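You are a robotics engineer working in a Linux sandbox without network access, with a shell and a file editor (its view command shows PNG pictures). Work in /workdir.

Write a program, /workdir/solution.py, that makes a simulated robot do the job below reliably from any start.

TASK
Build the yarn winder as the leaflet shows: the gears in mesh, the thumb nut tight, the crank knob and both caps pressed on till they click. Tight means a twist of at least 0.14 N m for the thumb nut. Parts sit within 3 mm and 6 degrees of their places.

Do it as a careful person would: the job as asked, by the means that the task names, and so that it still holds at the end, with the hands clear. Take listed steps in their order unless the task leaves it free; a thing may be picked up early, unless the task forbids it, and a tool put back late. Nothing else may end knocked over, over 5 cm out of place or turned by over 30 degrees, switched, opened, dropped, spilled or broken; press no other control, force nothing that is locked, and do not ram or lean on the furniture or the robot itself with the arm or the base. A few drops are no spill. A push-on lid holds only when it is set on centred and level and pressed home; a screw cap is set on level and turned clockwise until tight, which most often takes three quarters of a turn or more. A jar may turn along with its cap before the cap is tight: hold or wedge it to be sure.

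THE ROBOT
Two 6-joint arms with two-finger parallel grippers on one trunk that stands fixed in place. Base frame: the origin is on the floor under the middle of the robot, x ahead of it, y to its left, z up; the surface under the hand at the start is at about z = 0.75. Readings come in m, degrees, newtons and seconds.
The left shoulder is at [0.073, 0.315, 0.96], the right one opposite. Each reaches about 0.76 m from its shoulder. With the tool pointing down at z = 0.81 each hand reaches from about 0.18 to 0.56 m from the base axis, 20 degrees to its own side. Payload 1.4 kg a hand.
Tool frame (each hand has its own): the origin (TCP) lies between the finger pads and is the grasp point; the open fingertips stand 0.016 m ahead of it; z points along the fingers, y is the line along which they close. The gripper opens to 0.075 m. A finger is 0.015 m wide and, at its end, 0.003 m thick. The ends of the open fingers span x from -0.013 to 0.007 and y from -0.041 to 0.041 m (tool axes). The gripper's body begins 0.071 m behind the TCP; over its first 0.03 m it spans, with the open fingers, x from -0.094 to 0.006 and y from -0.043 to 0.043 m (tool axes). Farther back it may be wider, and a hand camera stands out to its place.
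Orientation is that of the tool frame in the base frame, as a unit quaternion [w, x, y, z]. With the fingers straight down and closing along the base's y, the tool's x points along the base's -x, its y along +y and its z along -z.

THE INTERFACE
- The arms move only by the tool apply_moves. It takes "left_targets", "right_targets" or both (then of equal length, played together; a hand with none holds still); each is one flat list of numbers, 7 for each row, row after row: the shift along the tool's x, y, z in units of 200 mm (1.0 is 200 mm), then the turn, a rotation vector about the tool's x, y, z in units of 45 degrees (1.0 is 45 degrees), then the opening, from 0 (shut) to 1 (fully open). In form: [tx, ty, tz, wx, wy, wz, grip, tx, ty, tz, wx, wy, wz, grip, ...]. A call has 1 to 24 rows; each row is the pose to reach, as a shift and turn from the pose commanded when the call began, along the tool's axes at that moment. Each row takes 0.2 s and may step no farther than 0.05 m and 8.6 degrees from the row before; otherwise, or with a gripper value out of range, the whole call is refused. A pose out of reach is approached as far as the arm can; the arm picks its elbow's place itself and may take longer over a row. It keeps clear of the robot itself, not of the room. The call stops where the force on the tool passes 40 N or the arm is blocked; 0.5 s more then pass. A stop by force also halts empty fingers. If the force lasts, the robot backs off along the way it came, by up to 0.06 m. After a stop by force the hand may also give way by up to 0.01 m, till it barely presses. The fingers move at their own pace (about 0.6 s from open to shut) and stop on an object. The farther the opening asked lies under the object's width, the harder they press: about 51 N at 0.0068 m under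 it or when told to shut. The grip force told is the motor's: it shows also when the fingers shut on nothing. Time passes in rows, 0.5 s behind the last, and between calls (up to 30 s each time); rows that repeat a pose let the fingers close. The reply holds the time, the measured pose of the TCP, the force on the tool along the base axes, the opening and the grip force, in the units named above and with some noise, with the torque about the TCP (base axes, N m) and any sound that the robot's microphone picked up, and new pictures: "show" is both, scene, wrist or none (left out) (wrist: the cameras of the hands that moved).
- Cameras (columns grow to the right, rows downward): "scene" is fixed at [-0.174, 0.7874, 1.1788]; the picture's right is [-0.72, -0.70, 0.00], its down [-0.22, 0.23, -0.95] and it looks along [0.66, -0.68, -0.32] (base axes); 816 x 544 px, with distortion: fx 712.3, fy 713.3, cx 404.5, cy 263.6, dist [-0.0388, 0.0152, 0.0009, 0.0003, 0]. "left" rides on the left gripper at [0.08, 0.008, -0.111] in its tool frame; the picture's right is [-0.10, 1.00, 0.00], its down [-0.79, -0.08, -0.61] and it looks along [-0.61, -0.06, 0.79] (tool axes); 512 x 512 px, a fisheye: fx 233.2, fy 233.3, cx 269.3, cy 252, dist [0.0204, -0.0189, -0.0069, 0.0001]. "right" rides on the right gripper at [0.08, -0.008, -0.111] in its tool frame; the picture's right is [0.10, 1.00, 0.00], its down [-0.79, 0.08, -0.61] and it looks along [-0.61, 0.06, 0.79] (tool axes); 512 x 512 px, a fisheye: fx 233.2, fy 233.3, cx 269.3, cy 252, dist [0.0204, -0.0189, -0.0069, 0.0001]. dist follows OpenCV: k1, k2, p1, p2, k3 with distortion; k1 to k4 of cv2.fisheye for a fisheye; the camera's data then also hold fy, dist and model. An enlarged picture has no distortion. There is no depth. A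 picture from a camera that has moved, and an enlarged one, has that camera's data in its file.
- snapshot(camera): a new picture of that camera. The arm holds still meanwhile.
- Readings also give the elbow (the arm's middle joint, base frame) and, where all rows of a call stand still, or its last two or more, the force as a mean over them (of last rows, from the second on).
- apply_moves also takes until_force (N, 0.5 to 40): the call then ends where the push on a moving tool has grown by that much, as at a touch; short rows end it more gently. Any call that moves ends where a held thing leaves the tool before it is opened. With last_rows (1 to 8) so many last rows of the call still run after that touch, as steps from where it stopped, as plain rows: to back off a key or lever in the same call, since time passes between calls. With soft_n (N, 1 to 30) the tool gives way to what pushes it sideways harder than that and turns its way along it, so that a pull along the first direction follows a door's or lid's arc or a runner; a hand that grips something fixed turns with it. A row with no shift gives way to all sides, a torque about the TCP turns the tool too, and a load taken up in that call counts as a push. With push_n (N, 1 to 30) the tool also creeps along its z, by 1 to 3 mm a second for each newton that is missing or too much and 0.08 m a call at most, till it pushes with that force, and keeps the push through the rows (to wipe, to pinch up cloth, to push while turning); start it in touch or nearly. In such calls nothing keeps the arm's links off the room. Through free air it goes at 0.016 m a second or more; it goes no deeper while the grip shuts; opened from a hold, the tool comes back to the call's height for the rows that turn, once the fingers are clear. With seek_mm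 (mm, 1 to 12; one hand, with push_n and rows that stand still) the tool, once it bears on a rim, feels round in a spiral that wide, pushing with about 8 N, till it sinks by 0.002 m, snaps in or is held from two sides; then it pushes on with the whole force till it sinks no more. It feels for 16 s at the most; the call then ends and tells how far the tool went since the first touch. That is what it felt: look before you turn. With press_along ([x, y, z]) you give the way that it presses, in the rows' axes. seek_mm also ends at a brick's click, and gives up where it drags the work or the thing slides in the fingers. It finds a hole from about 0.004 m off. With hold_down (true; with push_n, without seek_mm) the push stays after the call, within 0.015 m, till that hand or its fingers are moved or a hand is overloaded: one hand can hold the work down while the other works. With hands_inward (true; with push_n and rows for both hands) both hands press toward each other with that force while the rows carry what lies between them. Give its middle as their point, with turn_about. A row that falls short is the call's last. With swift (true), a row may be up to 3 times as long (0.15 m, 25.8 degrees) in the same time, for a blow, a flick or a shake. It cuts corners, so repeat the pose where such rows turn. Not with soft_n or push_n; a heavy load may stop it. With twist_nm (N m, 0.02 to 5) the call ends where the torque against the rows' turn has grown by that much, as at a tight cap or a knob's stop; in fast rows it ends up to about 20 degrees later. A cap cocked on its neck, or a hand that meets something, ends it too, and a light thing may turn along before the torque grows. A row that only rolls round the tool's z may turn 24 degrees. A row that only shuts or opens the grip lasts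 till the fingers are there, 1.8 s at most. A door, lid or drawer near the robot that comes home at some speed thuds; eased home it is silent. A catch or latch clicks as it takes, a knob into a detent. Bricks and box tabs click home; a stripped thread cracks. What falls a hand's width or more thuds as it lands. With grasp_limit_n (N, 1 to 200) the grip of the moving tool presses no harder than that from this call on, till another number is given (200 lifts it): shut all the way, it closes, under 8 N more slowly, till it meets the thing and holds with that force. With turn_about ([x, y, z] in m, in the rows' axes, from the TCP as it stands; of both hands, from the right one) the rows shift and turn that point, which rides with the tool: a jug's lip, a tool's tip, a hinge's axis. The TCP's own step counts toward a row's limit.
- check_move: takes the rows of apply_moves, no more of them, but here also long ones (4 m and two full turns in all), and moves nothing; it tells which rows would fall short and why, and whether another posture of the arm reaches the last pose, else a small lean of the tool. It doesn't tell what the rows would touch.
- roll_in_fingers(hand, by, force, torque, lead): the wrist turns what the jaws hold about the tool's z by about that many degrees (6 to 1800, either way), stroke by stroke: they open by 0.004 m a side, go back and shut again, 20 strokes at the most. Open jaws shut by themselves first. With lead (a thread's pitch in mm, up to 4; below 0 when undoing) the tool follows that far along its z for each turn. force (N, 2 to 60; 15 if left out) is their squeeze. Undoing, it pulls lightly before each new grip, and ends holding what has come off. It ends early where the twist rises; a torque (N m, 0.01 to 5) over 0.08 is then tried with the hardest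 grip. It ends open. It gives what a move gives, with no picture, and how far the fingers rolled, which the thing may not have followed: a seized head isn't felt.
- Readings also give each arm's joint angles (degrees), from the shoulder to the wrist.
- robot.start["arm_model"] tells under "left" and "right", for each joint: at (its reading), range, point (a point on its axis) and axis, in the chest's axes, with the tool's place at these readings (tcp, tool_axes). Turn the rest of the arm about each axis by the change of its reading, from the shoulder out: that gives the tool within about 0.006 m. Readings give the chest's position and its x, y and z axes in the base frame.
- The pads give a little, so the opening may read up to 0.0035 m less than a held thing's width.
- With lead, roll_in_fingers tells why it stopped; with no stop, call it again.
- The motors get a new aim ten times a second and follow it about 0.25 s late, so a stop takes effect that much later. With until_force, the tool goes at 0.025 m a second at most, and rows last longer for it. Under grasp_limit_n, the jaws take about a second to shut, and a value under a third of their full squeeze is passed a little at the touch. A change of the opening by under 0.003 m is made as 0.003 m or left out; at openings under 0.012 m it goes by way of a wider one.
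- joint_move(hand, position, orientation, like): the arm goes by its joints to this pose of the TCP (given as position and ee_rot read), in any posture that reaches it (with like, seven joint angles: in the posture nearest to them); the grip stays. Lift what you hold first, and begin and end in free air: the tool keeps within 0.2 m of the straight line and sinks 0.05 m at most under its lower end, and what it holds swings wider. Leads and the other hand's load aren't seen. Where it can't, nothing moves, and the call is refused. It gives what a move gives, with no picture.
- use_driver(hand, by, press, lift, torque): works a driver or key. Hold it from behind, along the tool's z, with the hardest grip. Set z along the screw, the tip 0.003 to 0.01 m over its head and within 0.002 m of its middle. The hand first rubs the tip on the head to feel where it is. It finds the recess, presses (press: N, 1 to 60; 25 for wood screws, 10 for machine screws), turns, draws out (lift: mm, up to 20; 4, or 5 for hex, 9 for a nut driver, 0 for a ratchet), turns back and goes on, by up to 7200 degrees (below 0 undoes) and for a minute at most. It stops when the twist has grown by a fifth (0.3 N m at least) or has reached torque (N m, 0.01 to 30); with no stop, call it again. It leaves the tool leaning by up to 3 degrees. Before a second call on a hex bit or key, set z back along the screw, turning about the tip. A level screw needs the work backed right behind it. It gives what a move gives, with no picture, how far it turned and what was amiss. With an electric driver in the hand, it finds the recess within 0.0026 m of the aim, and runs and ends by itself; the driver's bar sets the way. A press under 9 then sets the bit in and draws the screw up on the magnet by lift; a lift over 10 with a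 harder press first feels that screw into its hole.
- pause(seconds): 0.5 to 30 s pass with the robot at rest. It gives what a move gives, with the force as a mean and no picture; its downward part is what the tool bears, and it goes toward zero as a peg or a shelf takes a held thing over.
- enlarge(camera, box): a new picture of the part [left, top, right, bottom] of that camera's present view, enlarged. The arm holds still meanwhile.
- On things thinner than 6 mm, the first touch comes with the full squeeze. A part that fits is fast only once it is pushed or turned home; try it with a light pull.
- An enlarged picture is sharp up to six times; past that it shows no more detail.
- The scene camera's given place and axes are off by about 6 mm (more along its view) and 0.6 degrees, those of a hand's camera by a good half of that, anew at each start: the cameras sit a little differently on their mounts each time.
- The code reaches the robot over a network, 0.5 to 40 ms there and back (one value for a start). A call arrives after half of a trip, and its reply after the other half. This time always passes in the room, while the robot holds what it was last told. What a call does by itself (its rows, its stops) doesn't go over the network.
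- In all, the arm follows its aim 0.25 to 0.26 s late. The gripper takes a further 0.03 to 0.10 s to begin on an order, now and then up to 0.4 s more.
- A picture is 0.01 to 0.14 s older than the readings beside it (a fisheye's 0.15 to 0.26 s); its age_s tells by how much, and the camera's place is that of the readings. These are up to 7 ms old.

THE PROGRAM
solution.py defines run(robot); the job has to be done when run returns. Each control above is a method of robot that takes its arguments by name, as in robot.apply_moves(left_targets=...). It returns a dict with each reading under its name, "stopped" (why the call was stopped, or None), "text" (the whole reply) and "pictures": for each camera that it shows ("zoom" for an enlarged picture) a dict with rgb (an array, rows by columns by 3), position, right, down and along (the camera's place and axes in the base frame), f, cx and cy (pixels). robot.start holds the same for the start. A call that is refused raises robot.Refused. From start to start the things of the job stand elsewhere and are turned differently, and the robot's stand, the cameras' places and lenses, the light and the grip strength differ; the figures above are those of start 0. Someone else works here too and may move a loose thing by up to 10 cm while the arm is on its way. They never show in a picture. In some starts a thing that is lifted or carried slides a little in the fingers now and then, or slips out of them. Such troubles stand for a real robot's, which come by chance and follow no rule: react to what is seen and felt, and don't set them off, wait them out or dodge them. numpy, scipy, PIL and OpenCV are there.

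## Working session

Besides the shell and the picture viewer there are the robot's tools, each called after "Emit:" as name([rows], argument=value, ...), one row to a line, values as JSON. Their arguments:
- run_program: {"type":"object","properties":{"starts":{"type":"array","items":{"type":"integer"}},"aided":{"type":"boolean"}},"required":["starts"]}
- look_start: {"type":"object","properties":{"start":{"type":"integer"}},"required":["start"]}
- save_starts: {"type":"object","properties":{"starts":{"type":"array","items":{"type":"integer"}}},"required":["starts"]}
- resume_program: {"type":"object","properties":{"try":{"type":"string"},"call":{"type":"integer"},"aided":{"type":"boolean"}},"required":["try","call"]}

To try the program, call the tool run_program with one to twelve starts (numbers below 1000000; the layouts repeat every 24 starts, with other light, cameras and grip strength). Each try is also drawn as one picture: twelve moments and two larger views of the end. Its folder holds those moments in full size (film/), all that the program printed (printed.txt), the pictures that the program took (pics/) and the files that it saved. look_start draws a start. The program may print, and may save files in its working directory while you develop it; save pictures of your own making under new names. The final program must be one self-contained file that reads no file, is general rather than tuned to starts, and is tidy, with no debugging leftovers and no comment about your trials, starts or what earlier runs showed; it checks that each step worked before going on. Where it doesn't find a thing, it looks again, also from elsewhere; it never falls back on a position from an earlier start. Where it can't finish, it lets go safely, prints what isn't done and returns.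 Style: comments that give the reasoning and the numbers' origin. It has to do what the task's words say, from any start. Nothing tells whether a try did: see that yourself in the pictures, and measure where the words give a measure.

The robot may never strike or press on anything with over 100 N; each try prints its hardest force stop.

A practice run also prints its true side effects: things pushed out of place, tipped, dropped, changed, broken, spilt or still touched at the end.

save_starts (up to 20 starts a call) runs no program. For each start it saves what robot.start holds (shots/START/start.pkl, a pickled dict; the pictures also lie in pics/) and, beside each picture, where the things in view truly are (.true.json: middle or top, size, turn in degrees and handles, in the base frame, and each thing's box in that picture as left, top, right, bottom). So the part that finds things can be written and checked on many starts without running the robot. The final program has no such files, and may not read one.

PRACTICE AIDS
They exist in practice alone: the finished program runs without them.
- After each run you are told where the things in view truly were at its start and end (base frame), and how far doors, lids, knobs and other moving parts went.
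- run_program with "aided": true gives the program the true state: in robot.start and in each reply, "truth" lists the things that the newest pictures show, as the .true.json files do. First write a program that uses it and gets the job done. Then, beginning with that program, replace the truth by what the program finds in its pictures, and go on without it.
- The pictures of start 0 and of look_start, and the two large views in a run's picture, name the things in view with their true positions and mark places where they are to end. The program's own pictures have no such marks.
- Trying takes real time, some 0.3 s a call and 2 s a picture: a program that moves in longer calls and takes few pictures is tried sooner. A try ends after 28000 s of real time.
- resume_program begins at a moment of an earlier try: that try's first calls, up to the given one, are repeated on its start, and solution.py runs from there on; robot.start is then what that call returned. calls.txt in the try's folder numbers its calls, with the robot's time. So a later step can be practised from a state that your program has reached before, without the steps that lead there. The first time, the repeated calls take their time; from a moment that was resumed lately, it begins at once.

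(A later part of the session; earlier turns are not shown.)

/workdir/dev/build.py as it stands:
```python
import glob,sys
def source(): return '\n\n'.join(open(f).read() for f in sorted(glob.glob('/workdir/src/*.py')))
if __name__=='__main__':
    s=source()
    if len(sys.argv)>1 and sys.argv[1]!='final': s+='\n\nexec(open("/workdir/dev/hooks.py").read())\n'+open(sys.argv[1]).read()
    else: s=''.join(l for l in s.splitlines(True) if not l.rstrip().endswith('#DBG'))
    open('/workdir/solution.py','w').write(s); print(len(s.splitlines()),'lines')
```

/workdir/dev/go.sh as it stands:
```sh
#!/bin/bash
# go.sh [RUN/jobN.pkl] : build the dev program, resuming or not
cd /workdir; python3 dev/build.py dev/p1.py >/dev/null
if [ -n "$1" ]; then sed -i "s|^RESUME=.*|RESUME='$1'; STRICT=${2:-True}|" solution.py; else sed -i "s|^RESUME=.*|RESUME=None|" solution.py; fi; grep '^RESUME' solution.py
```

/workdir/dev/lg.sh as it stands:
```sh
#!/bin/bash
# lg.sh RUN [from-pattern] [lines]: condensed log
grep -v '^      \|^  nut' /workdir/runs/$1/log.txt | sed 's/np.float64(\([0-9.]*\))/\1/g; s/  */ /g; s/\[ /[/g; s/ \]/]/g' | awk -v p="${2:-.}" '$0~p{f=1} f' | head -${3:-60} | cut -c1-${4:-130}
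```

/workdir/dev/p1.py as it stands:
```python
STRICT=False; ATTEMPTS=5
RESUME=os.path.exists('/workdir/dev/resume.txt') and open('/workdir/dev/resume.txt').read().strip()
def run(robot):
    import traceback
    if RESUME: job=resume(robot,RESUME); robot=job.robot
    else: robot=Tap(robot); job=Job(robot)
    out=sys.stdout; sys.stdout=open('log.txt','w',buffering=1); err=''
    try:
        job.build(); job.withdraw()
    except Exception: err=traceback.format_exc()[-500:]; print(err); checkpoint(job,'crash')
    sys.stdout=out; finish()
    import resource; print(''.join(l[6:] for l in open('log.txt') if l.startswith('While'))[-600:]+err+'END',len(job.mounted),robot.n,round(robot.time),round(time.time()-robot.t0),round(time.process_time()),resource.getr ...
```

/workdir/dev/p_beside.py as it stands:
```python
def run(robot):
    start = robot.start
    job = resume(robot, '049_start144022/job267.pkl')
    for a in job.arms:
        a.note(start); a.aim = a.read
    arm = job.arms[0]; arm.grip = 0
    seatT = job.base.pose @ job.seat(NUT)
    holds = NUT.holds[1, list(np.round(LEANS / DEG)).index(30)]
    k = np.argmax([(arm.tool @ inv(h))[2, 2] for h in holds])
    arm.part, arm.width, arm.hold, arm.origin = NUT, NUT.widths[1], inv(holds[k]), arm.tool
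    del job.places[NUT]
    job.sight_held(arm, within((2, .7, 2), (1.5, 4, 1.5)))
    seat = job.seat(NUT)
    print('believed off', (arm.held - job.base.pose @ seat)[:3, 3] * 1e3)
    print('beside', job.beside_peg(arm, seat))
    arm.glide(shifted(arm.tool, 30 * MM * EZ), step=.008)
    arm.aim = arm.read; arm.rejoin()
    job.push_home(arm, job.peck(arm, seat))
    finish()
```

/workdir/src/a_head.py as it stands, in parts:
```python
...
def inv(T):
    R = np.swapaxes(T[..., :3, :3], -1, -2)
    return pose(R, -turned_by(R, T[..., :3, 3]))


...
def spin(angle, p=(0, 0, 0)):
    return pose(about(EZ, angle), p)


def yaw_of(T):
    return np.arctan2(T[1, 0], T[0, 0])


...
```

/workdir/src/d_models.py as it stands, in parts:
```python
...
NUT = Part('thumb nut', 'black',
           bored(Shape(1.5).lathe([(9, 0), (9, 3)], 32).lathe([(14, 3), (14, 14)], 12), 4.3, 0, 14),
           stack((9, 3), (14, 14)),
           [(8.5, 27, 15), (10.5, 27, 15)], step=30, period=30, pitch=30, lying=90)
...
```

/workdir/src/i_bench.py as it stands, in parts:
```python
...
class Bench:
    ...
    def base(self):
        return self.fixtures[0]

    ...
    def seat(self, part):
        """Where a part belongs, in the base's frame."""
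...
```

```bash
cd /workdir && grep -v ' gear \|flipped' runs/053_start144022/printed.txt | sed 's/  */ /g' | cut -c1-150 | head -40; sed 's/  */ /g' runs/053_start144022/calls.log | cut -c1-170 | head -24; ls runs/053_start144022/ov | wc -l; tail -72 runs/053_start144022/calls.txt | head -14
```

```text
 held [ 1.42 -0.1 0.73 -0.12 -0.67 -0.03] 0.8
believed off [ 7.95 -4.19 6.84]
 base [-2.66 2.35 -0.49] [-0.02 0.01 0.48] 0.8
 beside? thumb nut [10.61 -6.54 7.33]
beside True
 held [-0.18 0.04 0.18 0.04 0.11 -0.03] 0.82
 base [ 4.27 -1.62 -0.33] [ 0.04 -0.03 0.11] 0.62
 held [-0.28 0. 0.34 0.05 -0.4 -0.05] 0.79
 base [ 4.54 -0.78 2.8 ] [-0.08 0.05 -0.7 ] 0.6
 held [-0.19 0.03 0.27 0.03 -0.03 -0.04] 0.77
 base [-0.77 1.61 -1.83] [-0.08 0.06 -0.04] 0.59
 peck along/side/z [ -4.46 -14.18 -4.24] [0. 3.] 2.5 
 held [-0.16 -0.06 0.23 0. -0.07 -0.03] 0.74
 base [ 2.52 -2.11 2.16] [-0.11 0.05 0.16] 0.6
 held [-0.04 0.03 0.09 0.02 -0.06 -0.02] 0.75
 base [-2.49 0.57 0.09] [-0.12 0.07 -0.09] 0.64
 held [-0. -0. -0. 0.01 0.04 -0.03] 0.75
 base [-7.51 4.68 -5.85] [0.03 0.02 0.03] 0.44
 peck along/side/z [-3.52 -6.53 -1.6 ] [-0. 3.] 3.75 
 peck along/side/z [-4.41 -9.53 -3.96] [-1.25 -0.08] 3.75 
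 held [-0.07 -0.01 0.02 -0.08 0.13 0.02] 0.74
 base [ 8.89 -5.23 5.45] [-0.06 0.03 0.07] 0.64
 held [-0.01 -0.03 0.02 -0.05 -0.02 -0. ] 0.74
 base [-0.23 0.28 0.07] [-0.11 0.08 -0.01] 0.69
 held [ 0.06 0.03 -0.05 -0.01 -0. -0.01] 0.75
 base [-1.08 0.27 0.12] [-0.13 0.07 -0.08] 0.69
 peck along/side/z [ -3.98 -16. -6.99] [0. 3.] 5.0 
 held [-0.04 -0.02 0.03 -0.02 0.02 -0. ] 0.75
 base [ 0.59 -0.32 -0.14] [-0.09 0.06 0.04] 0.7
 held [-0.02 -0. 0.02 -0.01 0.01 -0.03] 0.74
 base [ 0.16 0.44 -0.17] [-0.09 0.06 0.07] 0.69
 held [ 0.01 -0.03 -0.01 -0.04 -0.01 0. ] 0.74
 base [ 0.14 -1.16 -0.08] [-0.09 0.06 -0.27] 0.54
 peck along/side/z [ -5.05 -19.59 -10.93] [-0. 3.] 5.0 
Traceback (most recent call last):
 File "solution.py", line 2331, in run
271 left rows 6 lag [-0.1 2.13 0.48 1.25 0.13 -0.1 ] at [-23.82 53.2 -28.72 41.7 2.81 -3.81] xyz [552.5 88.1 833.7] slack 17 
273 left rows 24 lag [ 0.05 0.34 -0.94 0.42 -0.03 -0.17] at [-21.24 74.98 -69.19 87.72 -14.14 117.13] xyz [552.7 105.4 817.8] slack -3 
274 left rows 7 lag [-0.21 1.75 -6.51 3.14 -0.02 -0.08] at [-20.76 77.72 -74.77 90.44 -15.03 117.22] xyz [554.8 106.5 817.9] slack -3 
278 left rows 8 lag [-0.05 1.89 -1.2 2.11 0.05 -0.03] at [-18.99 75.67 -69.45 89.41 -25.59 117.27] xyz [541.8 95.3 816.7] slack -3 
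279 left rows 12 lag [-0.1 -0.57 0.41 0.47 0.03 -0. ] at [-18.9 74.42 -67.84 87.77 -25.86 117.3 ] xyz [545.8 94. 820.9] slack -3 
283 left rows 5 lag [-0.03 2.88 -4.01 2.85 0.04 -0.05] at [-18.8 76.32 -72.26 90.15 -26.02 117.25] xyz [547.1 94. 823.5] slack -3 
284 left rows 12 lag [-0.07 0.66 -1.87 1.11 0.08 0.03] at [-18.71 75.31 -70.12 88.41 -26.22 117.33] xyz [549.4 93.5 823.3] slack -3 
288 left rows 15 lag [ 0.01 -3.07 0.47 -0.18 -0.95 0.15] at [-18.62 74.09 -67.78 87.12 -26.66 117.45] xyz [549.3 93. 824.1] slack -3 
289 left rows 6 lag [ 0.11 0.98 -1.5 0.95 -0.24 -0.05] at [-18.45 73.77 -69.75 88.25 -26.9 117.25] xyz [552.4 93. 835.8] slack -3 
290 left rows 12 lag [-0.19 -1.72 2.43 -1.14 0.42 -0.21] at [-18.73 73.34 -65.82 86.16 -25.89 117.09] xyz [548.1 94.8 821.6] slack -3 
294 left rows 5 lag [-0.03 -0.21 1.81 0.16 -0.14 -0.14] at [-18.75 73.19 -66.44 87.46 -26.19 117.16] xyz [545.1 94.7 825.8] slack -3 
295 left rows 12 lag [-0.14 3.46 -8. 3.98 0.06 0.04] at [-18.73 78.07 -76.25 91.28 -26.25 117.34] xyz [551.6 92.5 825.6] slack -3 
299 left rows 12 lag [-0.11 -0.82 1.05 0.38 0.15 -0.05] at [-18.72 74. -67.2 87.68 -26.09 117.25] xyz [545.3 95.2 821.9] slack -3 
303 left rows 17 lag [-0.02 -5.61 3.84 -2.08 -1.21 0.42] at [-18.63 72.5 -64.41 85.22 -26.48 117.72] xyz [548.9 93.5 823.3] slack -3 
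304 left rows 17 lag [-0.05 -3.01 -1.08 1.28 -1.32 0.16] at [-18.63 75.18 -69.33 88.58 -26.57 117.46] xyz [546.4 94.2 821.2] slack -3 
305 left rows 7 lag [-0.14 1. -1.7 0.7 -0.17 -0.06] at [-18.7 74.15 -69.95 88. -26.74 117.24] xyz [552.5 91. 833.3] slack -3 
306 left rows 12 lag [ 0.05 -0.36 -1.09 0.78 -0.31 0.29] at [-18.46 75.08 -69.34 88.08 -26.46 117.59] xyz [549.4 95.1 822.1] slack -3 
310 left rows 5 lag [ 0.1 0.49 -0.9 0.74 -0.03 0.17] at [-18.64 73.91 -69.15 88.04 -26.12 117.47] xyz [551.1 93.9 831.4] slack -3 
311 left rows 12 lag [-0.16 -2.24 3.74 -2.1 0.25 0.01] at [-18.75 72.38 -64.52 85.2 -26.09 117.31] xyz [549.3 93.5 824.5] slack -3 
315 left rows 5 lag [ 0.09 -2.02 4.12 -2.16 -0.16 0.25] at [-18.63 71.41 -64.13 85.14 -26.21 117.55] xyz [550.8 93.8 831.6] slack -3 
316 left rows 12 lag [-0.19 1.58 -4.14 2.27 0.25 -0.04] at [-18.76 76.21 -72.39 89.57 -26.06 117.26] xyz [550.2 93.2 825.1] slack -3 
320 left rows 20 lag [ 0. -2.29 -3.12 2.03 -1.41 0.33] at [-18.69 75.9 -71.37 89.33 -26.54 117.63] xyz [548.5 92.9 823.7] slack -3 
321 left rows 9 lag [ 0. 0.26 0.34 0.13 -0.33 0.29] at [-18.61 72.22 -67.92 87.43 -26.86 117.59] xyz [552.4 91.4 841.6] slack -3 
322 left rows 12 lag [-0.16 -0.97 1.15 -0.49 0.02 -0.17] at [-18.76 73.92 -67.1 86.81 -26.32 117.13] xyz [548.2 93.2 822.4] slack -3 
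0
261 540.3 s apply_moves
262 544.2 s apply_moves
263 544.2 s enlarge
264 544.4 s enlarge
265 544.4 s enlarge
266 548.1 s apply_moves
267 548.8 s joint_move
268 554.2 s apply_moves
269 556.1 s apply_moves
270 556.1 s enlarge
271 556.2 s enlarge
272 556.3 s enlarge
273 560.2 s apply_moves
274 563.1 s apply_movesls: cannot access 'runs/053_start144022/ov': No such file or directory
```

```bash
cd /workdir && python3 - <<'EOF'
s=open('dev/p_beside.py').read()
s=s.replace("    seat = job.seat(NUT)\n","    seat = job.seat(NUT); seat = seat @ spin(yaw_of(inv(job.base.pose @ seat) @ arm.held))\n")
open('dev/p_beside.py','w').write(s)
EOF
python3 dev/build.py dev/p_beside.py
```

```text
2332 lines
```

Emit:
resume_program(try="048_start144022", call=262, aided=false)

```text
start 144022: the program ran to its end; ended at 569 s after 18 calls; force stops 0; side effects: none; picture: runs/054_start144022/film.png
truly, at the start (base frame, m): yarn winder base middle [0.554, -0.005, 0.827], turned -93.0 degrees; large gear middle [0.528, 0.329, 0.77], turned -168.0 degrees; medium gear middle [0.39, 0.243, 0.767], turned -82.0 degrees; small gear middle [0.503, 0.212, 0.779], turned 33.0 degrees; yarn plate middle [0.541, -0.248, 0.766], turned 165.0 degrees; winding cone middle [0.677, -0.259, 0.768], turned 79.0 degrees; tall yarn guide middle [0.579, -0.324, 0.814], turned -100.0 degrees; short yarn guide middle [0.568, -0.383, 0.794], turned -100.0 degrees; thumb nut middle [0.58, 0.422, 0.757], turned 161.0 degrees; axle cap middle [0.409, 0.403, 0.76], turned 58.0 degrees; crank knob middle [0.555, 0.161, 0.76], turned 35.0 degrees; cone cap middle [0.388, -0.181, 0.764], turned -126.0 degrees; gear board middle [0.505, 0.295, 0.754], turned -90.0 degrees;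 cone board middle [0.487, -0.297, 0.762], turned -100.0 degrees
truly, at the end (base frame, m): yarn winder base middle [0.55, -0.003, 0.827], turned -92.0 degrees; large gear middle [0.554, 0.085, 0.787], turned 135.0 degrees; medium gear middle [0.551, 0.015, 0.784], turned -147.0 degrees; small gear middle [0.549, -0.026, 0.796], turned 14.0 degrees; yarn plate middle [0.541, -0.248, 0.766], turned 165.0 degrees; winding cone middle [0.677, -0.259, 0.768], turned 79.0 degrees; tall yarn guide middle [0.579, -0.324, 0.814], turned -100.0 degrees; short yarn guide middle [0.568, -0.383, 0.794], turned -100.0 degrees; thumb nut middle [0.554, 0.085, 0.812], turned 88.0 degrees; axle cap middle [0.409, 0.403, 0.76], turned 58.0 degrees; crank knob middle [0.555, 0.161, 0.76], turned 35.0 degrees; cone cap middle [0.388, -0.181, 0.764], turned -126.0 degrees; gear board middle [0.505, 0.295, 0.754], turned -90.0 degrees; yarn winder leaflet middle [0.789, 0.011, 0.883], turned -92.0 degrees; cone board middle [0.487, -0.297, 0.762], turned -100.0 degrees
 flipped? 0.8 0.69
 held [ 1.42 -0.1   0.73 -0.12 -0.67 -0.03] 0.8
believed off [ 7.95 -4.19  6.84]
 gear large gear [ 0.04  0.07 -0.03  0.07 -0.11  1.92] 0.87
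 gear medium gear [-0.12 -0.18 -0.06 -0.   -0.02 -0.47] 0.79
 gear small gear [-0.02 -0.01 -0.14 -0.04  0.03  1.16] 0.83
 base [-2.68  2.35 -0.46] [-0.02 -0.01  0.5 ] 0.81
   beside? thumb nut [10.62 -6.54  7.29]
beside True
 flipped? 0.86 0.72
 held [ 0.02  0.02 -0.1  -0.03 -0.07 -0.01] 0.86
 base [0.61 0.32 0.4 ] [-0.03 -0.01  0.16] 0.81
   peck along/side/z [-0.76  1.33  0.12] [0. 3.] 2.5 
   peck along/side/z [-0.09  1.94  0.12] [-0.  0.] 2.5 
   peck along/side/z [ 1.46 -0.12 -2.27] [-0.  0.] 2.5 
 base [-1.26  0.33 -0.84] [-0.03 -0.    0.09] 0.8
   beside? thumb nut [-0.15  0.09  7.87]
   lower 7.0 3.5 [-1.77 -0.33  7.92 -0.11  0.   -0.39] 
   lower 7.92 0 [-0.82 -0.68  8.13 -0.13  0.06 -0.17]
```

```bash
cd /workdir && cp -r src bak/src_c12a && dev/go.sh
```

```text
RESUME=None
```

Emit:
run_program(starts=[2401,2406,2408,2412,2422,4802,4803,4804,4810,4811])

```text
start 2401: the program ran to its end; ended at 1568 s after 827 calls; force stops 0; side effects: none; picture: runs/055_start2401/film.png
truly, at the start (base frame, m): yarn winder base middle [0.471, 0.003, 0.827], turned -98.0 degrees; large gear middle [0.548, 0.327, 0.77], turned -38.0 degrees; medium gear middle [0.347, 0.173, 0.763], turned -112.0 degrees; small gear middle [0.522, 0.209, 0.779], turned -90.0 degrees; yarn plate middle [0.473, -0.356, 0.766], turned -20.0 degrees; winding cone middle [0.565, -0.236, 0.8], turned -58.0 degrees; tall yarn guide middle [0.567, -0.323, 0.814], turned -98.0 degrees; short yarn guide middle [0.559, -0.382, 0.794], turned -98.0 degrees; thumb nut middle [0.442, 0.256, 0.765], turned 14.0 degrees; axle cap middle [0.357, 0.335, 0.764], turned 44.0 degrees; crank knob middle [0.356, 0.242, 0.768], turned 8.0 degrees; cone cap middle [0.385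, -0.237, 0.764], turned -103.0 degrees; gear board middle [0.455, 0.295, 0.754], turned -90.0 degrees; cone board middle [0.475, -0.3, 0.762], turned -98.0 degrees
truly, at the end (base frame, m): yarn winder base middle [0.47, 0.005, 0.827], turned -97.0 degrees; large gear middle [0.481, 0.092, 0.787], turned 61.0 degrees; medium gear middle [0.472, 0.022, 0.784], turned 27.0 degrees; small gear middle [0.467, -0.018, 0.796], turned 37.0 degrees; yarn plate middle [0.467, -0.018, 0.815], turned -23.0 degrees; winding cone middle [0.468, -0.019, 0.853], turned -27.0 degrees; tall yarn guide middle [0.459, -0.087, 0.81], turned -97.0 degrees; short yarn guide middle [0.479, -0.125, 0.79], turned -97.0 degrees; thumb nut middle [0.481, 0.092, 0.805], turned 26.0 degrees; axle cap middle [0.472, 0.022, 0.8], turned 78.0 degrees; crank knob middle [0.497, 0.121, 0.807], turned 61.0 degrees; cone cap middle [0.467, -0.018, 0.903], turned -66.0 degrees; gear board middle [0.455, 0.295, 0.754], turned -90.0 degrees; cone board middle [0.474, -0.3, 0.762], turned -98.0 degrees
END 11 827 1568 1875 115 405

start 2406: the program ran to its end; ended at 1758 s after 881 calls; force stops 0; side effects: none; picture: runs/055_start2406/film.png
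truly, at the start (base frame, m): yarn winder base middle [0.516, 0.136, 0.827], turned 91.0 degrees; large gear middle [0.426, 0.453, 0.77], turned 169.0 degrees; medium gear middle [0.374, 0.307, 0.767], turned 136.0 degrees; small gear middle [0.49, 0.33, 0.779], turned -90.0 degrees; yarn plate middle [0.36, -0.208, 0.766], turned 158.0 degrees; winding cone middle [0.493, -0.103, 0.8], turned 90.0 degrees; tall yarn guide middle [0.488, -0.201, 0.814], turned -104.0 degrees; short yarn guide middle [0.473, -0.26, 0.794], turned -104.0 degrees; thumb nut middle [0.325, 0.46, 0.765], turned 90.0 degrees; axle cap middle [0.307, 0.409, 0.764], turned 154.0 degrees; crank knob middle [0.327, 0.239, 0.76], turned 12.0 degrees; cone cap middle [0.293, -0.104, 0.764], turned 103.0 degrees; cone board middle [0.398, -0.169, 0.762], turned -104.0 degrees; gear board middle [0.405, 0.395, 0.754], turned -90.0 degrees; yarn winder leaflet middle [0.691, 0.115, 0.883], turned -91.0 degrees
truly, at the end (base frame, m): yarn winder base middle [0.513, 0.138, 0.827], turned 89.0 degrees; large gear middle [0.511, 0.05, 0.787], turned 176.0 degrees; medium gear middle [0.512, 0.121, 0.784], turned 83.0 degrees; small gear middle [0.513, 0.161, 0.796], turned 58.0 degrees; yarn plate middle [0.513, 0.161, 0.815], turned -122.0 degrees; winding cone middle [0.513, 0.161, 0.853], turned 120.0 degrees; tall yarn guide middle [0.514, 0.23, 0.81], turned -91.0 degrees; short yarn guide middle [0.49, 0.266, 0.79], turned -91.0 degrees; thumb nut middle [0.511, 0.05, 0.805], turned 119.0 degrees; axle cap middle [0.512, 0.121, 0.8], turned 53.0 degrees; crank knob middle [0.478, 0.053, 0.807], turned -144.0 degrees; cone cap middle [0.513, 0.161, 0.903], turned 131.0 degrees; gear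 board middle [0.405, 0.395, 0.754], turned -90.0 degrees; cone board middle [0.395, -0.167, 0.762], turned -103.0 degrees
END 11 881 1758 2166 138 403

start 2408: the program ran to its end; ended at 1717 s after 890 calls; force stops 0; side effects: none; picture: runs/055_start2408/film.png
truly, at the start (base frame, m): yarn winder base middle [0.452, 0.113, 0.827], turned 174.0 degrees; large gear middle [0.511, 0.45, 0.77], turned -90.0 degrees; medium gear middle [0.443, 0.35, 0.767], turned -90.0 degrees; small gear middle [0.358, 0.258, 0.771], turned 156.0 degrees; yarn plate middle [0.351, -0.212, 0.766], turned -31.0 degrees; winding cone middle [0.511, -0.12, 0.8], turned 45.0 degrees; tall yarn guide middle [0.558, -0.207, 0.814], turned -84.0 degrees; short yarn guide middle [0.564, -0.266, 0.794], turned -84.0 degrees; thumb nut middle [0.433, 0.463, 0.765], turned -118.0 degrees; axle cap middle [0.357, 0.462, 0.764], turned 132.0 degrees; crank knob middle [0.368, 0.331, 0.768], turned 158.0 degrees; cone cap middle [0.503, -0.227, 0.764], turned -47.0 degrees; cone board middle [0.463, -0.206, 0.762], turned -84.0 degrees; gear board middle [0.448, 0.41, 0.754], turned -90.0 degrees
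truly, at the end (base frame, m): yarn winder base middle [0.452, 0.112, 0.827], turned 174.0 degrees; large gear middle [0.54, 0.103, 0.787], turned 153.0 degrees; medium gear middle [0.469, 0.11, 0.784], turned -161.0 degrees; small gear middle [0.429, 0.114, 0.796], turned 33.0 degrees; yarn plate middle [0.429, 0.114, 0.815], turned 33.0 degrees; winding cone middle [0.429, 0.114, 0.853], turned 82.0 degrees; tall yarn guide middle [0.36, 0.121, 0.81], turned -6.0 degrees; short yarn guide middle [0.323, 0.1, 0.79], turned -6.0 degrees; thumb nut middle [0.539, 0.103, 0.805], turned 176.0 degrees; axle cap middle [0.469, 0.11, 0.8], turned 23.0 degrees; crank knob middle [0.51, 0.118, 0.807], turned 122.0 degrees; cone cap middle [0.429, 0.114, 0.903], turned -5.0 degrees; gear board middle [0.448, 0.41, 0.754], turned -90.0 degrees; cone board middle [0.461, -0.206, 0.762], turned -84.0 degrees
END 11 890 1717 1944 107 403

start 2412: the program ran to its end; ended at 2009 s after 1030 calls; force stops 0; side effects: none; picture: runs/055_start2412/film.png
truly, at the start (base frame, m): yarn winder base middle [0.453, 0.115, 0.827], turned -89.0 degrees; large gear middle [0.464, 0.491, 0.77], turned 1.0 degrees; medium gear middle [0.3, 0.274, 0.763], turned -178.0 degrees; small gear middle [0.467, 0.302, 0.779], turned -145.0 degrees; yarn plate middle [0.401, -0.211, 0.766], turned -6.0 degrees; winding cone middle [0.504, -0.096, 0.8], turned 118.0 degrees; tall yarn guide middle [0.518, -0.205, 0.814], turned -104.0 degrees; short yarn guide middle [0.504, -0.264, 0.794], turned -104.0 degrees; thumb nut middle [0.453, 0.382, 0.765], turned 102.0 degrees; axle cap middle [0.392, 0.448, 0.764], turned 6.0 degrees; crank knob middle [0.405, 0.342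, 0.768], turned -177.0 degrees; cone cap middle [0.268, -0.197, 0.756], turned 89.0 degrees; cone board middle [0.429, -0.173, 0.762], turned -104.0 degrees; gear board middle [0.405, 0.395, 0.754], turned -90.0 degrees; yarn winder leaflet middle [0.66, 0.209, 0.883], turned -90.0 degrees
truly, at the end (base frame, m): yarn winder base middle [0.452, 0.116, 0.827], turned -89.0 degrees; large gear middle [0.45, 0.204, 0.787], turned 70.0 degrees; medium gear middle [0.452, 0.134, 0.784], turned -42.0 degrees; yarn plate middle [0.453, 0.093, 0.815], turned 26.0 degrees; winding cone middle [0.453, 0.093, 0.853], turned 142.0 degrees; tall yarn guide middle [0.451, 0.016, 0.797], turned -86.0 degrees; short yarn guide middle [0.48, -0.01, 0.79], turned -89.0 degrees; thumb nut middle [0.45, 0.204, 0.805], turned 63.0 degrees; axle cap middle [0.452, 0.134, 0.8], turned 9.0 degrees; crank knob middle [0.461, 0.235, 0.807], turned 97.0 degrees; cone cap middle [0.453, 0.093, 0.903], turned 120.0 degrees; gear board middle [0.405, 0.395, 0.754], turned -90.0 degrees; cone board middle [0.427, -0.173, 0.762], turned -104.0 degrees
fitting the tall yarn guide: the tall yarn guide has slipped out.
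fitting the tall yarn guide: the tall yarn guide is nowhere to be seen.
fitting the tall yarn guide: the tall yarn guide is nowhere to be seen.
fitting the tall yarn guide: the tall yarn guide is nowhere to be seen.
fitting the tall yarn guide: the tall yarn guide is nowhere to be seen.
END 10 1030 2009 2210 203 539

start 2422: the program ran to its end; ended at 2349 s after 1140 calls; force stops 0; side effects: none; picture: runs/055_start2422/film.png
truly, at the start (base frame, m): yarn winder base middle [0.554, -0.005, 0.827], turned -93.0 degrees; large gear middle [0.528, 0.329, 0.77], turned -168.0 degrees; medium gear middle [0.39, 0.243, 0.767], turned -82.0 degrees; small gear middle [0.503, 0.212, 0.779], turned 33.0 degrees; yarn plate middle [0.541, -0.248, 0.766], turned 165.0 degrees; winding cone middle [0.677, -0.259, 0.768], turned 79.0 degrees; tall yarn guide middle [0.579, -0.324, 0.814], turned -100.0 degrees; short yarn guide middle [0.568, -0.383, 0.794], turned -100.0 degrees; thumb nut middle [0.581, 0.421, 0.757], turned 161.0 degrees; axle cap middle [0.41, 0.403, 0.76], turned 58.0 degrees; crank knob middle [0.555, 0.161, 0.76], turned 35.0 degrees; cone cap middle [0.388, -0.181, 0.764], turned -126.0 degrees; cone board middle [0.487, -0.297, 0.762], turned -100.0 degrees; gear board middle [0.505, 0.295, 0.754], turned -90.0 degrees
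truly, at the end (base frame, m): yarn winder base middle [0.473, -0.027, 0.827], turned -96.0 degrees; large gear middle [0.482, 0.06, 0.787], turned 108.0 degrees; medium gear middle [0.474, -0.01, 0.784], turned -40.0 degrees; small gear middle [0.47, -0.05, 0.796], turned 60.0 degrees; yarn plate middle [0.469, -0.05, 0.815], turned 180.0 degrees; winding cone middle [0.47, -0.05, 0.853], turned 166.0 degrees; tall yarn guide middle [0.462, -0.118, 0.81], turned -96.0 degrees; short yarn guide middle [0.483, -0.156, 0.79], turned -96.0 degrees; thumb nut middle [0.482, 0.06, 0.805], turned 114.0 degrees; axle cap middle [0.475, -0.01, 0.8], turned 140.0 degrees; crank knob middle [0.472, 0.092, 0.807], turned -49.0 degrees; cone cap middle [0.47, -0.05, 0.903], turned -99.0 degrees; cone board middle [0.485, -0.297, 0.762], turned -100.0 degrees; gear board middle [0.505, 0.295, 0.754], turned -90.0 degrees
fitting the large gear: the base is not where it was.
fitting the axle cap: the axle cap sticks on its way down.
END 11 1140 2349 2453 249 512

start 4802: the program ran to its end; ended at 1546 s after 814 calls; force stops 0; side effects: none; picture: runs/055_start4802/film.png
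truly, at the start (base frame, m): yarn winder base middle [0.363, 0.124, 0.827], turned -158.0 degrees; large gear middle [0.471, 0.421, 0.77], turned -150.0 degrees; medium gear middle [0.291, 0.382, 0.767], turned -88.0 degrees; small gear middle [0.49, 0.28, 0.779], turned -90.0 degrees; yarn plate middle [0.377, -0.259, 0.766], turned -49.0 degrees; winding cone middle [0.477, -0.167, 0.8], turned -168.0 degrees; tall yarn guide middle [0.477, -0.217, 0.814], turned -97.0 degrees; short yarn guide middle [0.47, -0.276, 0.794], turned -97.0 degrees; thumb nut middle [0.312, 0.461, 0.757], turned 104.0 degrees; axle cap middle [0.349, 0.389, 0.764], turned -80.0 degrees; crank knob middle [0.39, 0.281, 0.768], turned -152.0 degrees; cone cap middle [0.273, -0.145, 0.764], turned 84.0 degrees; gear board middle [0.405, 0.345, 0.754], turned -90.0 degrees; cone board middle [0.384, -0.195, 0.762], turned -97.0 degrees; yarn winder leaflet middle [0.662, -0.018, 0.883], turned -88.0 degrees
truly, at the end (base frame, m): yarn winder base middle [0.362, 0.126, 0.827], turned -159.0 degrees; large gear middle [0.444, 0.157, 0.787], turned 62.0 degrees; medium gear middle [0.378, 0.132, 0.784], turned -132.0 degrees; small gear middle [0.34, 0.117, 0.796], turned -133.0 degrees; yarn plate middle [0.34, 0.117, 0.815], turned -13.0 degrees; winding cone middle [0.341, 0.117, 0.853], turned -117.0 degrees; tall yarn guide middle [0.276, 0.092, 0.81], turned -159.0 degrees; short yarn guide middle [0.253, 0.056, 0.79], turned 21.0 degrees; thumb nut middle [0.444, 0.158, 0.805], turned -9.0 degrees; axle cap middle [0.378, 0.132, 0.8], turned -123.0 degrees; crank knob middle [0.459, 0.186, 0.807], turned -135.0 degrees; cone cap middle [0.34, 0.117, 0.903], turned 37.0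 degrees; gear board middle [0.405, 0.345, 0.754], turned -90.0 degrees; cone board middle [0.383, -0.195, 0.762], turned -97.0 degrees
END 11 814 1546 1718 132 404

start 4803: the program ran to its end; ended at 1730 s after 900 calls; force stops 0; side effects: none; picture: runs/055_start4803/film.png
truly, at the start (base frame, m): yarn winder base middle [0.506, -0.036, 0.827], turned -53.0 degrees; large gear middle [0.567, 0.285, 0.77], turned -90.0 degrees; medium gear middle [0.493, 0.164, 0.767], turned -87.0 degrees; small gear middle [0.427, 0.173, 0.779], turned 89.0 degrees; yarn plate middle [0.439, -0.412, 0.766], turned 43.0 degrees; winding cone middle [0.592, -0.26, 0.8], turned -36.0 degrees; tall yarn guide middle [0.602, -0.326, 0.814], turned -90.0 degrees; short yarn guide middle [0.602, -0.386, 0.794], turned -90.0 degrees; thumb nut middle [0.419, 0.336, 0.765], turned 3.0 degrees; axle cap middle [0.439, 0.284, 0.764], turned -9.0 degrees; crank knob middle [0.393, 0.286, 0.768], turned 40.0 degrees; cone cap middle [0.55, -0.323, 0.764], turned -158.0 degrees; gear board middle [0.505, 0.245, 0.754], turned -90.0 degrees; cone board middle [0.507, -0.316, 0.762], turned -90.0 degrees
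truly, at the end (base frame, m): yarn winder base middle [0.506, -0.038, 0.827], turned -53.0 degrees; large gear middle [0.453, 0.032, 0.787], turned 161.0 degrees; medium gear middle [0.496, -0.024, 0.784], turned 78.0 degrees; small gear middle [0.52, -0.056, 0.796], turned 69.0 degrees; yarn plate middle [0.52, -0.056, 0.815], turned -111.0 degrees; winding cone middle [0.519, -0.056, 0.853], turned -16.0 degrees; tall yarn guide middle [0.561, -0.112, 0.81], turned -52.0 degrees; short yarn guide middle [0.602, -0.124, 0.79], turned -53.0 degrees; thumb nut middle [0.453, 0.033, 0.805], turned -113.0 degrees; axle cap middle [0.495, -0.024, 0.8], turned 93.0 degrees; crank knob middle [0.422, 0.043, 0.807], turned -160.0 degrees; cone cap middle [0.52, -0.056, 0.903], turned -131.0 degrees; cone board middle [0.505, -0.316, 0.762], turned -90.0 degrees; gear board middle [0.505, 0.245, 0.754], turned -90.0 degrees
fitting the winding cone: the winding cone does not go home.
END 11 900 1730 2033 150 530

start 4804: the program ran to its end; ended at 2460 s after 1193 calls; force stops 0; side effects: none; picture: runs/055_start4804/film.png
truly, at the start (base frame, m): yarn winder base middle [0.481, -0.157, 0.827], turned 20.0 degrees; large gear middle [0.571, 0.183, 0.77], turned 173.0 degrees; medium gear middle [0.534, 0.088, 0.767], turned -89.0 degrees; small gear middle [0.578, 0.018, 0.771], turned -158.0 degrees; yarn plate middle [0.415, -0.516, 0.766], turned -48.0 degrees; winding cone middle [0.647, -0.389, 0.768], turned 60.0 degrees; tall yarn guide middle [0.571, -0.433, 0.814], turned -94.0 degrees; short yarn guide middle [0.567, -0.493, 0.794], turned -94.0 degrees; thumb nut middle [0.486, 0.2, 0.765], turned 91.0 degrees; axle cap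 middle [0.465, 0.255, 0.76], turned -70.0 degrees; crank knob middle [0.464, 0.034, 0.763], turned -136.0 degrees; cone cap middle [0.454, -0.321, 0.764], turned -81.0 degrees; cone board middle [0.476, -0.417, 0.762], turned -94.0 degrees
truly, at the end (base frame, m): yarn winder base middle [0.474, -0.158, 0.827], turned 20.0 degrees; large gear middle [0.392, -0.187, 0.787], turned -180.0 degrees; medium gear middle [0.458, -0.164, 0.784], turned -101.0 degrees; small gear middle [0.496, -0.15, 0.796], turned -150.0 degrees; yarn plate middle [0.495, -0.15, 0.815], turned 30.0 degrees; winding cone middle [0.496, -0.15, 0.853], turned -172.0 degrees; tall yarn guide middle [0.561, -0.127, 0.81], turned -160.0 degrees; short yarn guide middle [0.586, -0.091, 0.79], turned -160.0 degrees; thumb nut middle [0.391, -0.187, 0.805], turned 51.0 degrees; axle cap middle [0.458, -0.163, 0.8], turned -106.0 degrees; crank knob middle [0.359, -0.187, 0.807], turned -178.0 degrees; cone cap middle [0.496, -0.15, 0.903], turned -77.0 degrees; cone board middle [0.474, -0.416, 0.762], turned -94.0 degrees
fitting the thumb nut: the thumb nut is not where it was.
END 11 1193 2460 2515 245 476

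start 4810: the program ran to its end; ended at 2167 s after 1091 calls; force stops 0; side effects: none; picture: runs/055_start4810/film.png
truly, at the start (base frame, m): yarn winder base middle [0.517, -0.051, 0.827], turned -164.0 degrees; large gear middle [0.556, 0.339, 0.77], turned 166.0 degrees; medium gear middle [0.544, 0.124, 0.763], turned 145.0 degrees; small gear middle [0.463, 0.103, 0.771], turned -156.0 degrees; yarn plate middle [0.407, -0.372, 0.766], turned -176.0 degrees; winding cone middle [0.572, -0.242, 0.8], turned -16.0 degrees; tall yarn guide middle [0.607, -0.318, 0.814], turned -73.0 degrees; short yarn guide middle [0.624, -0.375, 0.794], turned -73.0 degrees; thumb nut middle [0.43, 0.301, 0.765], turned -71.0 degrees; axle cap middle [0.441, 0.362, 0.759], turned -173.0 degrees; crank knob middle [0.399, 0.188, 0.779], turned 91.0 degrees; cone cap middle [0.432, -0.257, 0.764], turned 179.0 degrees; gear board middle [0.478, 0.245, 0.754], turned -89.0 degrees; cone board middle [0.513, -0.335, 0.762], turned -73.0 degrees
truly, at the end (base frame, m): yarn winder base middle [0.513, -0.052, 0.827], turned -165.0 degrees; large gear middle [0.598, -0.029, 0.787], turned -178.0 degrees; medium gear middle [0.53, -0.047, 0.784], turned 123.0 degrees; small gear middle [0.49, -0.058, 0.796], turned -153.0 degrees; yarn plate middle [0.49, -0.058, 0.815], turned -93.0 degrees; winding cone middle [0.49, -0.058, 0.853], turned 3.0 degrees; tall yarn guide middle [0.424, -0.076, 0.81], turned 15.0 degrees; short yarn guide middle [0.397, -0.109, 0.79], turned 15.0 degrees; thumb nut middle [0.598, -0.029, 0.805], turned -105.0 degrees; crank knob middle [0.565, -0.03, 0.807], turned 37.0 degrees; cone cap middle [0.49, -0.058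, 0.903], turned -162.0 degrees; cone board middle [0.512, -0.335, 0.762], turned -73.0 degrees; gear board middle [0.478, 0.245, 0.754], turned -89.0 degrees
END 11 1091 2167 2659 169 403

start 4811: the program ran to its end; ended at 1997 s after 1059 calls; force stops 0; side effects: none; picture: runs/055_start4811/film.png
truly, at the start (base frame, m): yarn winder base middle [0.318, 0.133, 0.827], turned -171.0 degrees; large gear middle [0.417, 0.435, 0.77], turned -90.0 degrees; medium gear middle [0.241, 0.394, 0.767], turned 170.0 degrees; small gear middle [0.438, 0.312, 0.779], turned -123.0 degrees; yarn plate middle [0.28, -0.229, 0.766], turned -170.0 degrees; winding cone middle [0.461, -0.045, 0.768], turned -178.0 degrees; tall yarn guide middle [0.467, -0.206, 0.814], turned -93.0 degrees; short yarn guide middle [0.465, -0.266, 0.794], turned -93.0 degrees; thumb nut middle [0.27, 0.474, 0.765], turned 81.0 degrees; axle cap middle [0.318, 0.524, 0.756], turned -111.0 degrees; crank knob middle [0.303, 0.301, 0.768], turned 76.0 degrees; cone cap middle [0.387, -0.208, 0.764], turned -101.0 degrees; gear board middle [0.355, 0.395, 0.754], turned -90.0 degrees; cone board middle [0.373, -0.192, 0.762], turned -93.0 degrees; yarn winder leaflet middle [0.614, 0.146, 0.883], turned -90.0 degrees
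truly, at the end (base frame, m): yarn winder base middle [0.352, 0.052, 0.827], turned -163.0 degrees; large gear middle [0.436, 0.078, 0.787], turned -10.0 degrees; medium gear middle [0.369, 0.057, 0.784], turned 150.0 degrees; small gear middle [0.33, 0.045, 0.796], turned -133.0 degrees; yarn plate middle [0.33, 0.045, 0.815], turned 167.0 degrees; winding cone middle [0.33, 0.045, 0.853], turned -66.0 degrees; tall yarn guide middle [0.265, 0.024, 0.81], turned -163.0 degrees; short yarn guide middle [0.238, -0.01, 0.79], turned 17.0 degrees; thumb nut middle [0.436, 0.078, 0.805], turned 17.0 degrees; crank knob middle [0.468, 0.072, 0.807], turned 164.0 degrees; cone cap middle [0.33, 0.045, 0.903], turned 151.0 degrees; gear board middle [0.355, 0.395, 0.754], turned -90.0 degrees; cone board middle [0.372, -0.192, 0.762], turned -93.0 degrees
fitting the large gear: the pictures of the table do not agree.
END 11 1059 1997 2202 180 517
```

```bash
cd /workdir && grep -h 'beside?' runs/055_start*/log.txt | sed 's/  */ /g' | sort | cut -c1-60 | paste - - ; dev/lg.sh 055_start2412 'checkpoint .* short yarn' 60 150
```

```text
 beside? axle cap [ 0.04 -0.53 -0.01]	 beside? axle cap [ 0.14 -0. 0.74]
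 beside? axle cap [ 0.27 1.38 -0.92]	 beside? axle cap [ 0.32 0.94 -0.63]
 beside? axle cap [ 1.12 0.85 -1.06]	 beside? axle cap [-0.01 -0.33 0.38]
 beside? axle cap [-0.12 0.77 1.33]	 beside? axle cap [-0.58 -1.25 -1.96]
 beside? axle cap [-5.72 -2.32 17.17]	 beside? axle cap [0.17 0.13 1.8 ]
 beside? axle cap [0.44 0.45 1.69]	 beside? crank knob [-0.37 1.13 2.94]
 beside? crank knob [-0.72 2.15 8.95]	 beside? crank knob [-0.74 -1.02 5.86]
 beside? crank knob [-1.07 -1.29 3.62]	 beside? crank knob [-1.81 -2.7 8.85]
 beside? crank knob [-1.81 2.95 5.73]	 beside? crank knob [-2.13 1.84 2.15]
 beside? crank knob [-2.32 1.44 10.91]	 beside? crank knob [0.32 0.94 8.66]
 beside? crank knob [0.85 1.71 8.45]	 beside? thumb nut [ 0. -0.21 7.69]
 beside? thumb nut [ 0. -0.27 7.26]	 beside? thumb nut [ 0.02 -0.54 6.44]
 beside? thumb nut [ 0.1 -0.47 7.21]	 beside? thumb nut [ 0.4 -0.17 7.05]
 beside? thumb nut [ 0.77 -0.2 7.81]	 beside? thumb nut [-0.2 0.06 7.72]
 beside? thumb nut [-0.78 0.41 7.66]	 beside? thumb nut [0.55 0.03 6.24]
 beside? thumb nut [1.69 0.24 6.46]	
[checkpoint 776 short yarn guide 1463 s]
grasp tall yarn guide right 0 30.0 0.97
 lies [0.13 -0.85 -0.62 0.3 0.13 0.13] 0.68
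 gripped [-0.28 -0.27 -1.06] 15.0 16.0
 held [-1.04 0.22 -1.11 0.43 -3.25 0.2] 0.62
 held [-0.34 0.02 0.15 -0.22 -1.26 0.04] 0.56
 base [-0.26 0.29 -0.08] [0.02 0.03 -0.03] 0.73
 peck along/side/z [0.81 5.4 -2.8] [-0. 3.] 2.5 
 peck along/side/z [-1.7 -0.26 -2.9] [-2.02 0.05] 2.5 
 peck along/side/z [-2.7 -0.39 -3.13] [-3.01 -0.05] 2.5 
 peck along/side/z [-1.09 -1.34 -2.8] [-0.5 -0.05] 2.5 
 ! 793 right stopped in row 14 (right hand): the held thing left the tool; the commanded pose is now the measured one
While fitting the tall yarn guide: the tall yarn guide has slipped out.
 fixture [(array([-1.97, 0.77, 0.24]), 0.72), (array([-1.9 , 0.73, 0.2]), 0.72)]
 fixture [(array([-0.11, 0.27, 0.1]), 0.81), (array([-0.11, 0.28, 0.1]), 0.81)]
 fixture [(array([0.06, 1.22, -0.24]), 0.75), (array([0.06, 1.22, -0.24]), 0.75)]
 gear large gear [0. 0. 0. 0. 0. -3.33] 0.0
 gear medium gear [0.17 -0. -0.07 0. 0. 0.11] 0.8
 gear small gear [0. -0. 0. -0. 0. -10.] 0.0
 base [-0.76 0.88 1.07] [-0.1 -0.01 -0.17] 0.61
 base [0.22 0.25 0.64] [-0.07 0.03 -0.14] 0.75
 inspected tall yarn guide [0.13 -0.18 4.72 -0.03 -0.03 0.] [0.01, 0.02, 0.02]
found tall yarn guide 0.16 
While fitting the tall yarn guide: the tall yarn guide is nowhere to be seen.
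 fixture [(array([0.99, -0.06, 0.21]), 0.74), (array([1.03, -0.09, 0.25]), 0.74)]
 fixture [(array([0.02, -0.52, -0.11]), 0.71), (array([-0.12, -0.51, -0.03]), 0.72)]
 fixture [(array([0.11, -0.12, 0.08]), 0.77), (array([0.1 , -0.11, 0.09]), 0.76)]
 gear large gear [-0. 0. 0. -0. 0. -3.33] 0.0
 gear medium gear [0.29 0.19 -0.19 -0. 0.01 0.32] 0.79
 gear small gear [0. 0. 0. -0. 0. -10.] 0.0
 base [-1.02 0.36 1.21] [-0.06 -0.01 -0.17] 0.57
 base [0.74 0.75 0.19] [-0.04 0.05 -0.07] 0.76
 inspected tall yarn guide [0.07 0.03 5.02 0.14 0.03 -0.] [0.02, 0.02, 0.01]
found tall yarn guide 0.0 
While fitting the tall yarn guide: the tall yarn guide is nowhere to be seen.
 fixture [(array([1.21, -0.16, 0.31]), 0.74), (array([1.21, -0.14, 0.25]), 0.74)]
 fixture [(array([0.25, 0.31, -0.07]), 0.78), (array([0.25, 0.32, -0.07]), 0.78)]
 fixture [(array([-0.28, 0.15, -0.01]), 0.79), (array([-0.27, 0.17, -0.01]), 0.79)]
 gear large gear [0. -0. 0. 0. 0. -3.33] 0.0
 gear medium gear [0.12 0.09 -0.08 -0. 0. -0.22] 0.79
 gear small gear [0. 0. 0. -0. 0. -10.] 0.0
 base [-0.45 0.54 1.42] [-0.15 -0.08 0.07] 0.54
 base [0.51 0.35 -0.02] [-0.07 -0.03 -0.22] 0.76
 inspected tall yarn guide [0.08 0.01 4.92 0.25 0.02 -0.] [0.01, 0.02, 0.01]
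found tall yarn guide 0.03 
While fitting the tall yarn guide: the tall yarn guide is nowhere to be seen.
 fixture [(array([0.62, -0.29, 0.19]), 0.7), (array([0.63, -0.29, 0.15]), 0.7)]
 fixture [(array([-0.32, 0.19, 0.26]), 0.74), (array([-0.18, 0.18, 0.24]), 0.74)]
 fixture [(array([0.26, -0.05, -0.]), 0.79), (array([0.26, -0.05, -0.]), 0.79)]
 gear large gear [-0. 0. 0. 0. 0. -3.33] 0.0
 gear medium gear [0.28 0.07 -0.15 0. 0. -0.03] 0.79
 gear small gear [0. 0. 0. -0. 0. -10.] 0.0
 base [-0.9 0.51 1.12] [-0.09 -0.05 -0.08] 0.57
 base [0.48 0.13 0.52] [-0.08 0. -0.13] 0.76
 inspected tall yarn guide [-0.15 -0.01 4.76 0.14 0.23 0.02] [0.01, 0.02, 0.01]
found tall yarn guide 0.02 
While fitting the tall yarn guide: the tall yarn guide is nowhere to be seen.
```

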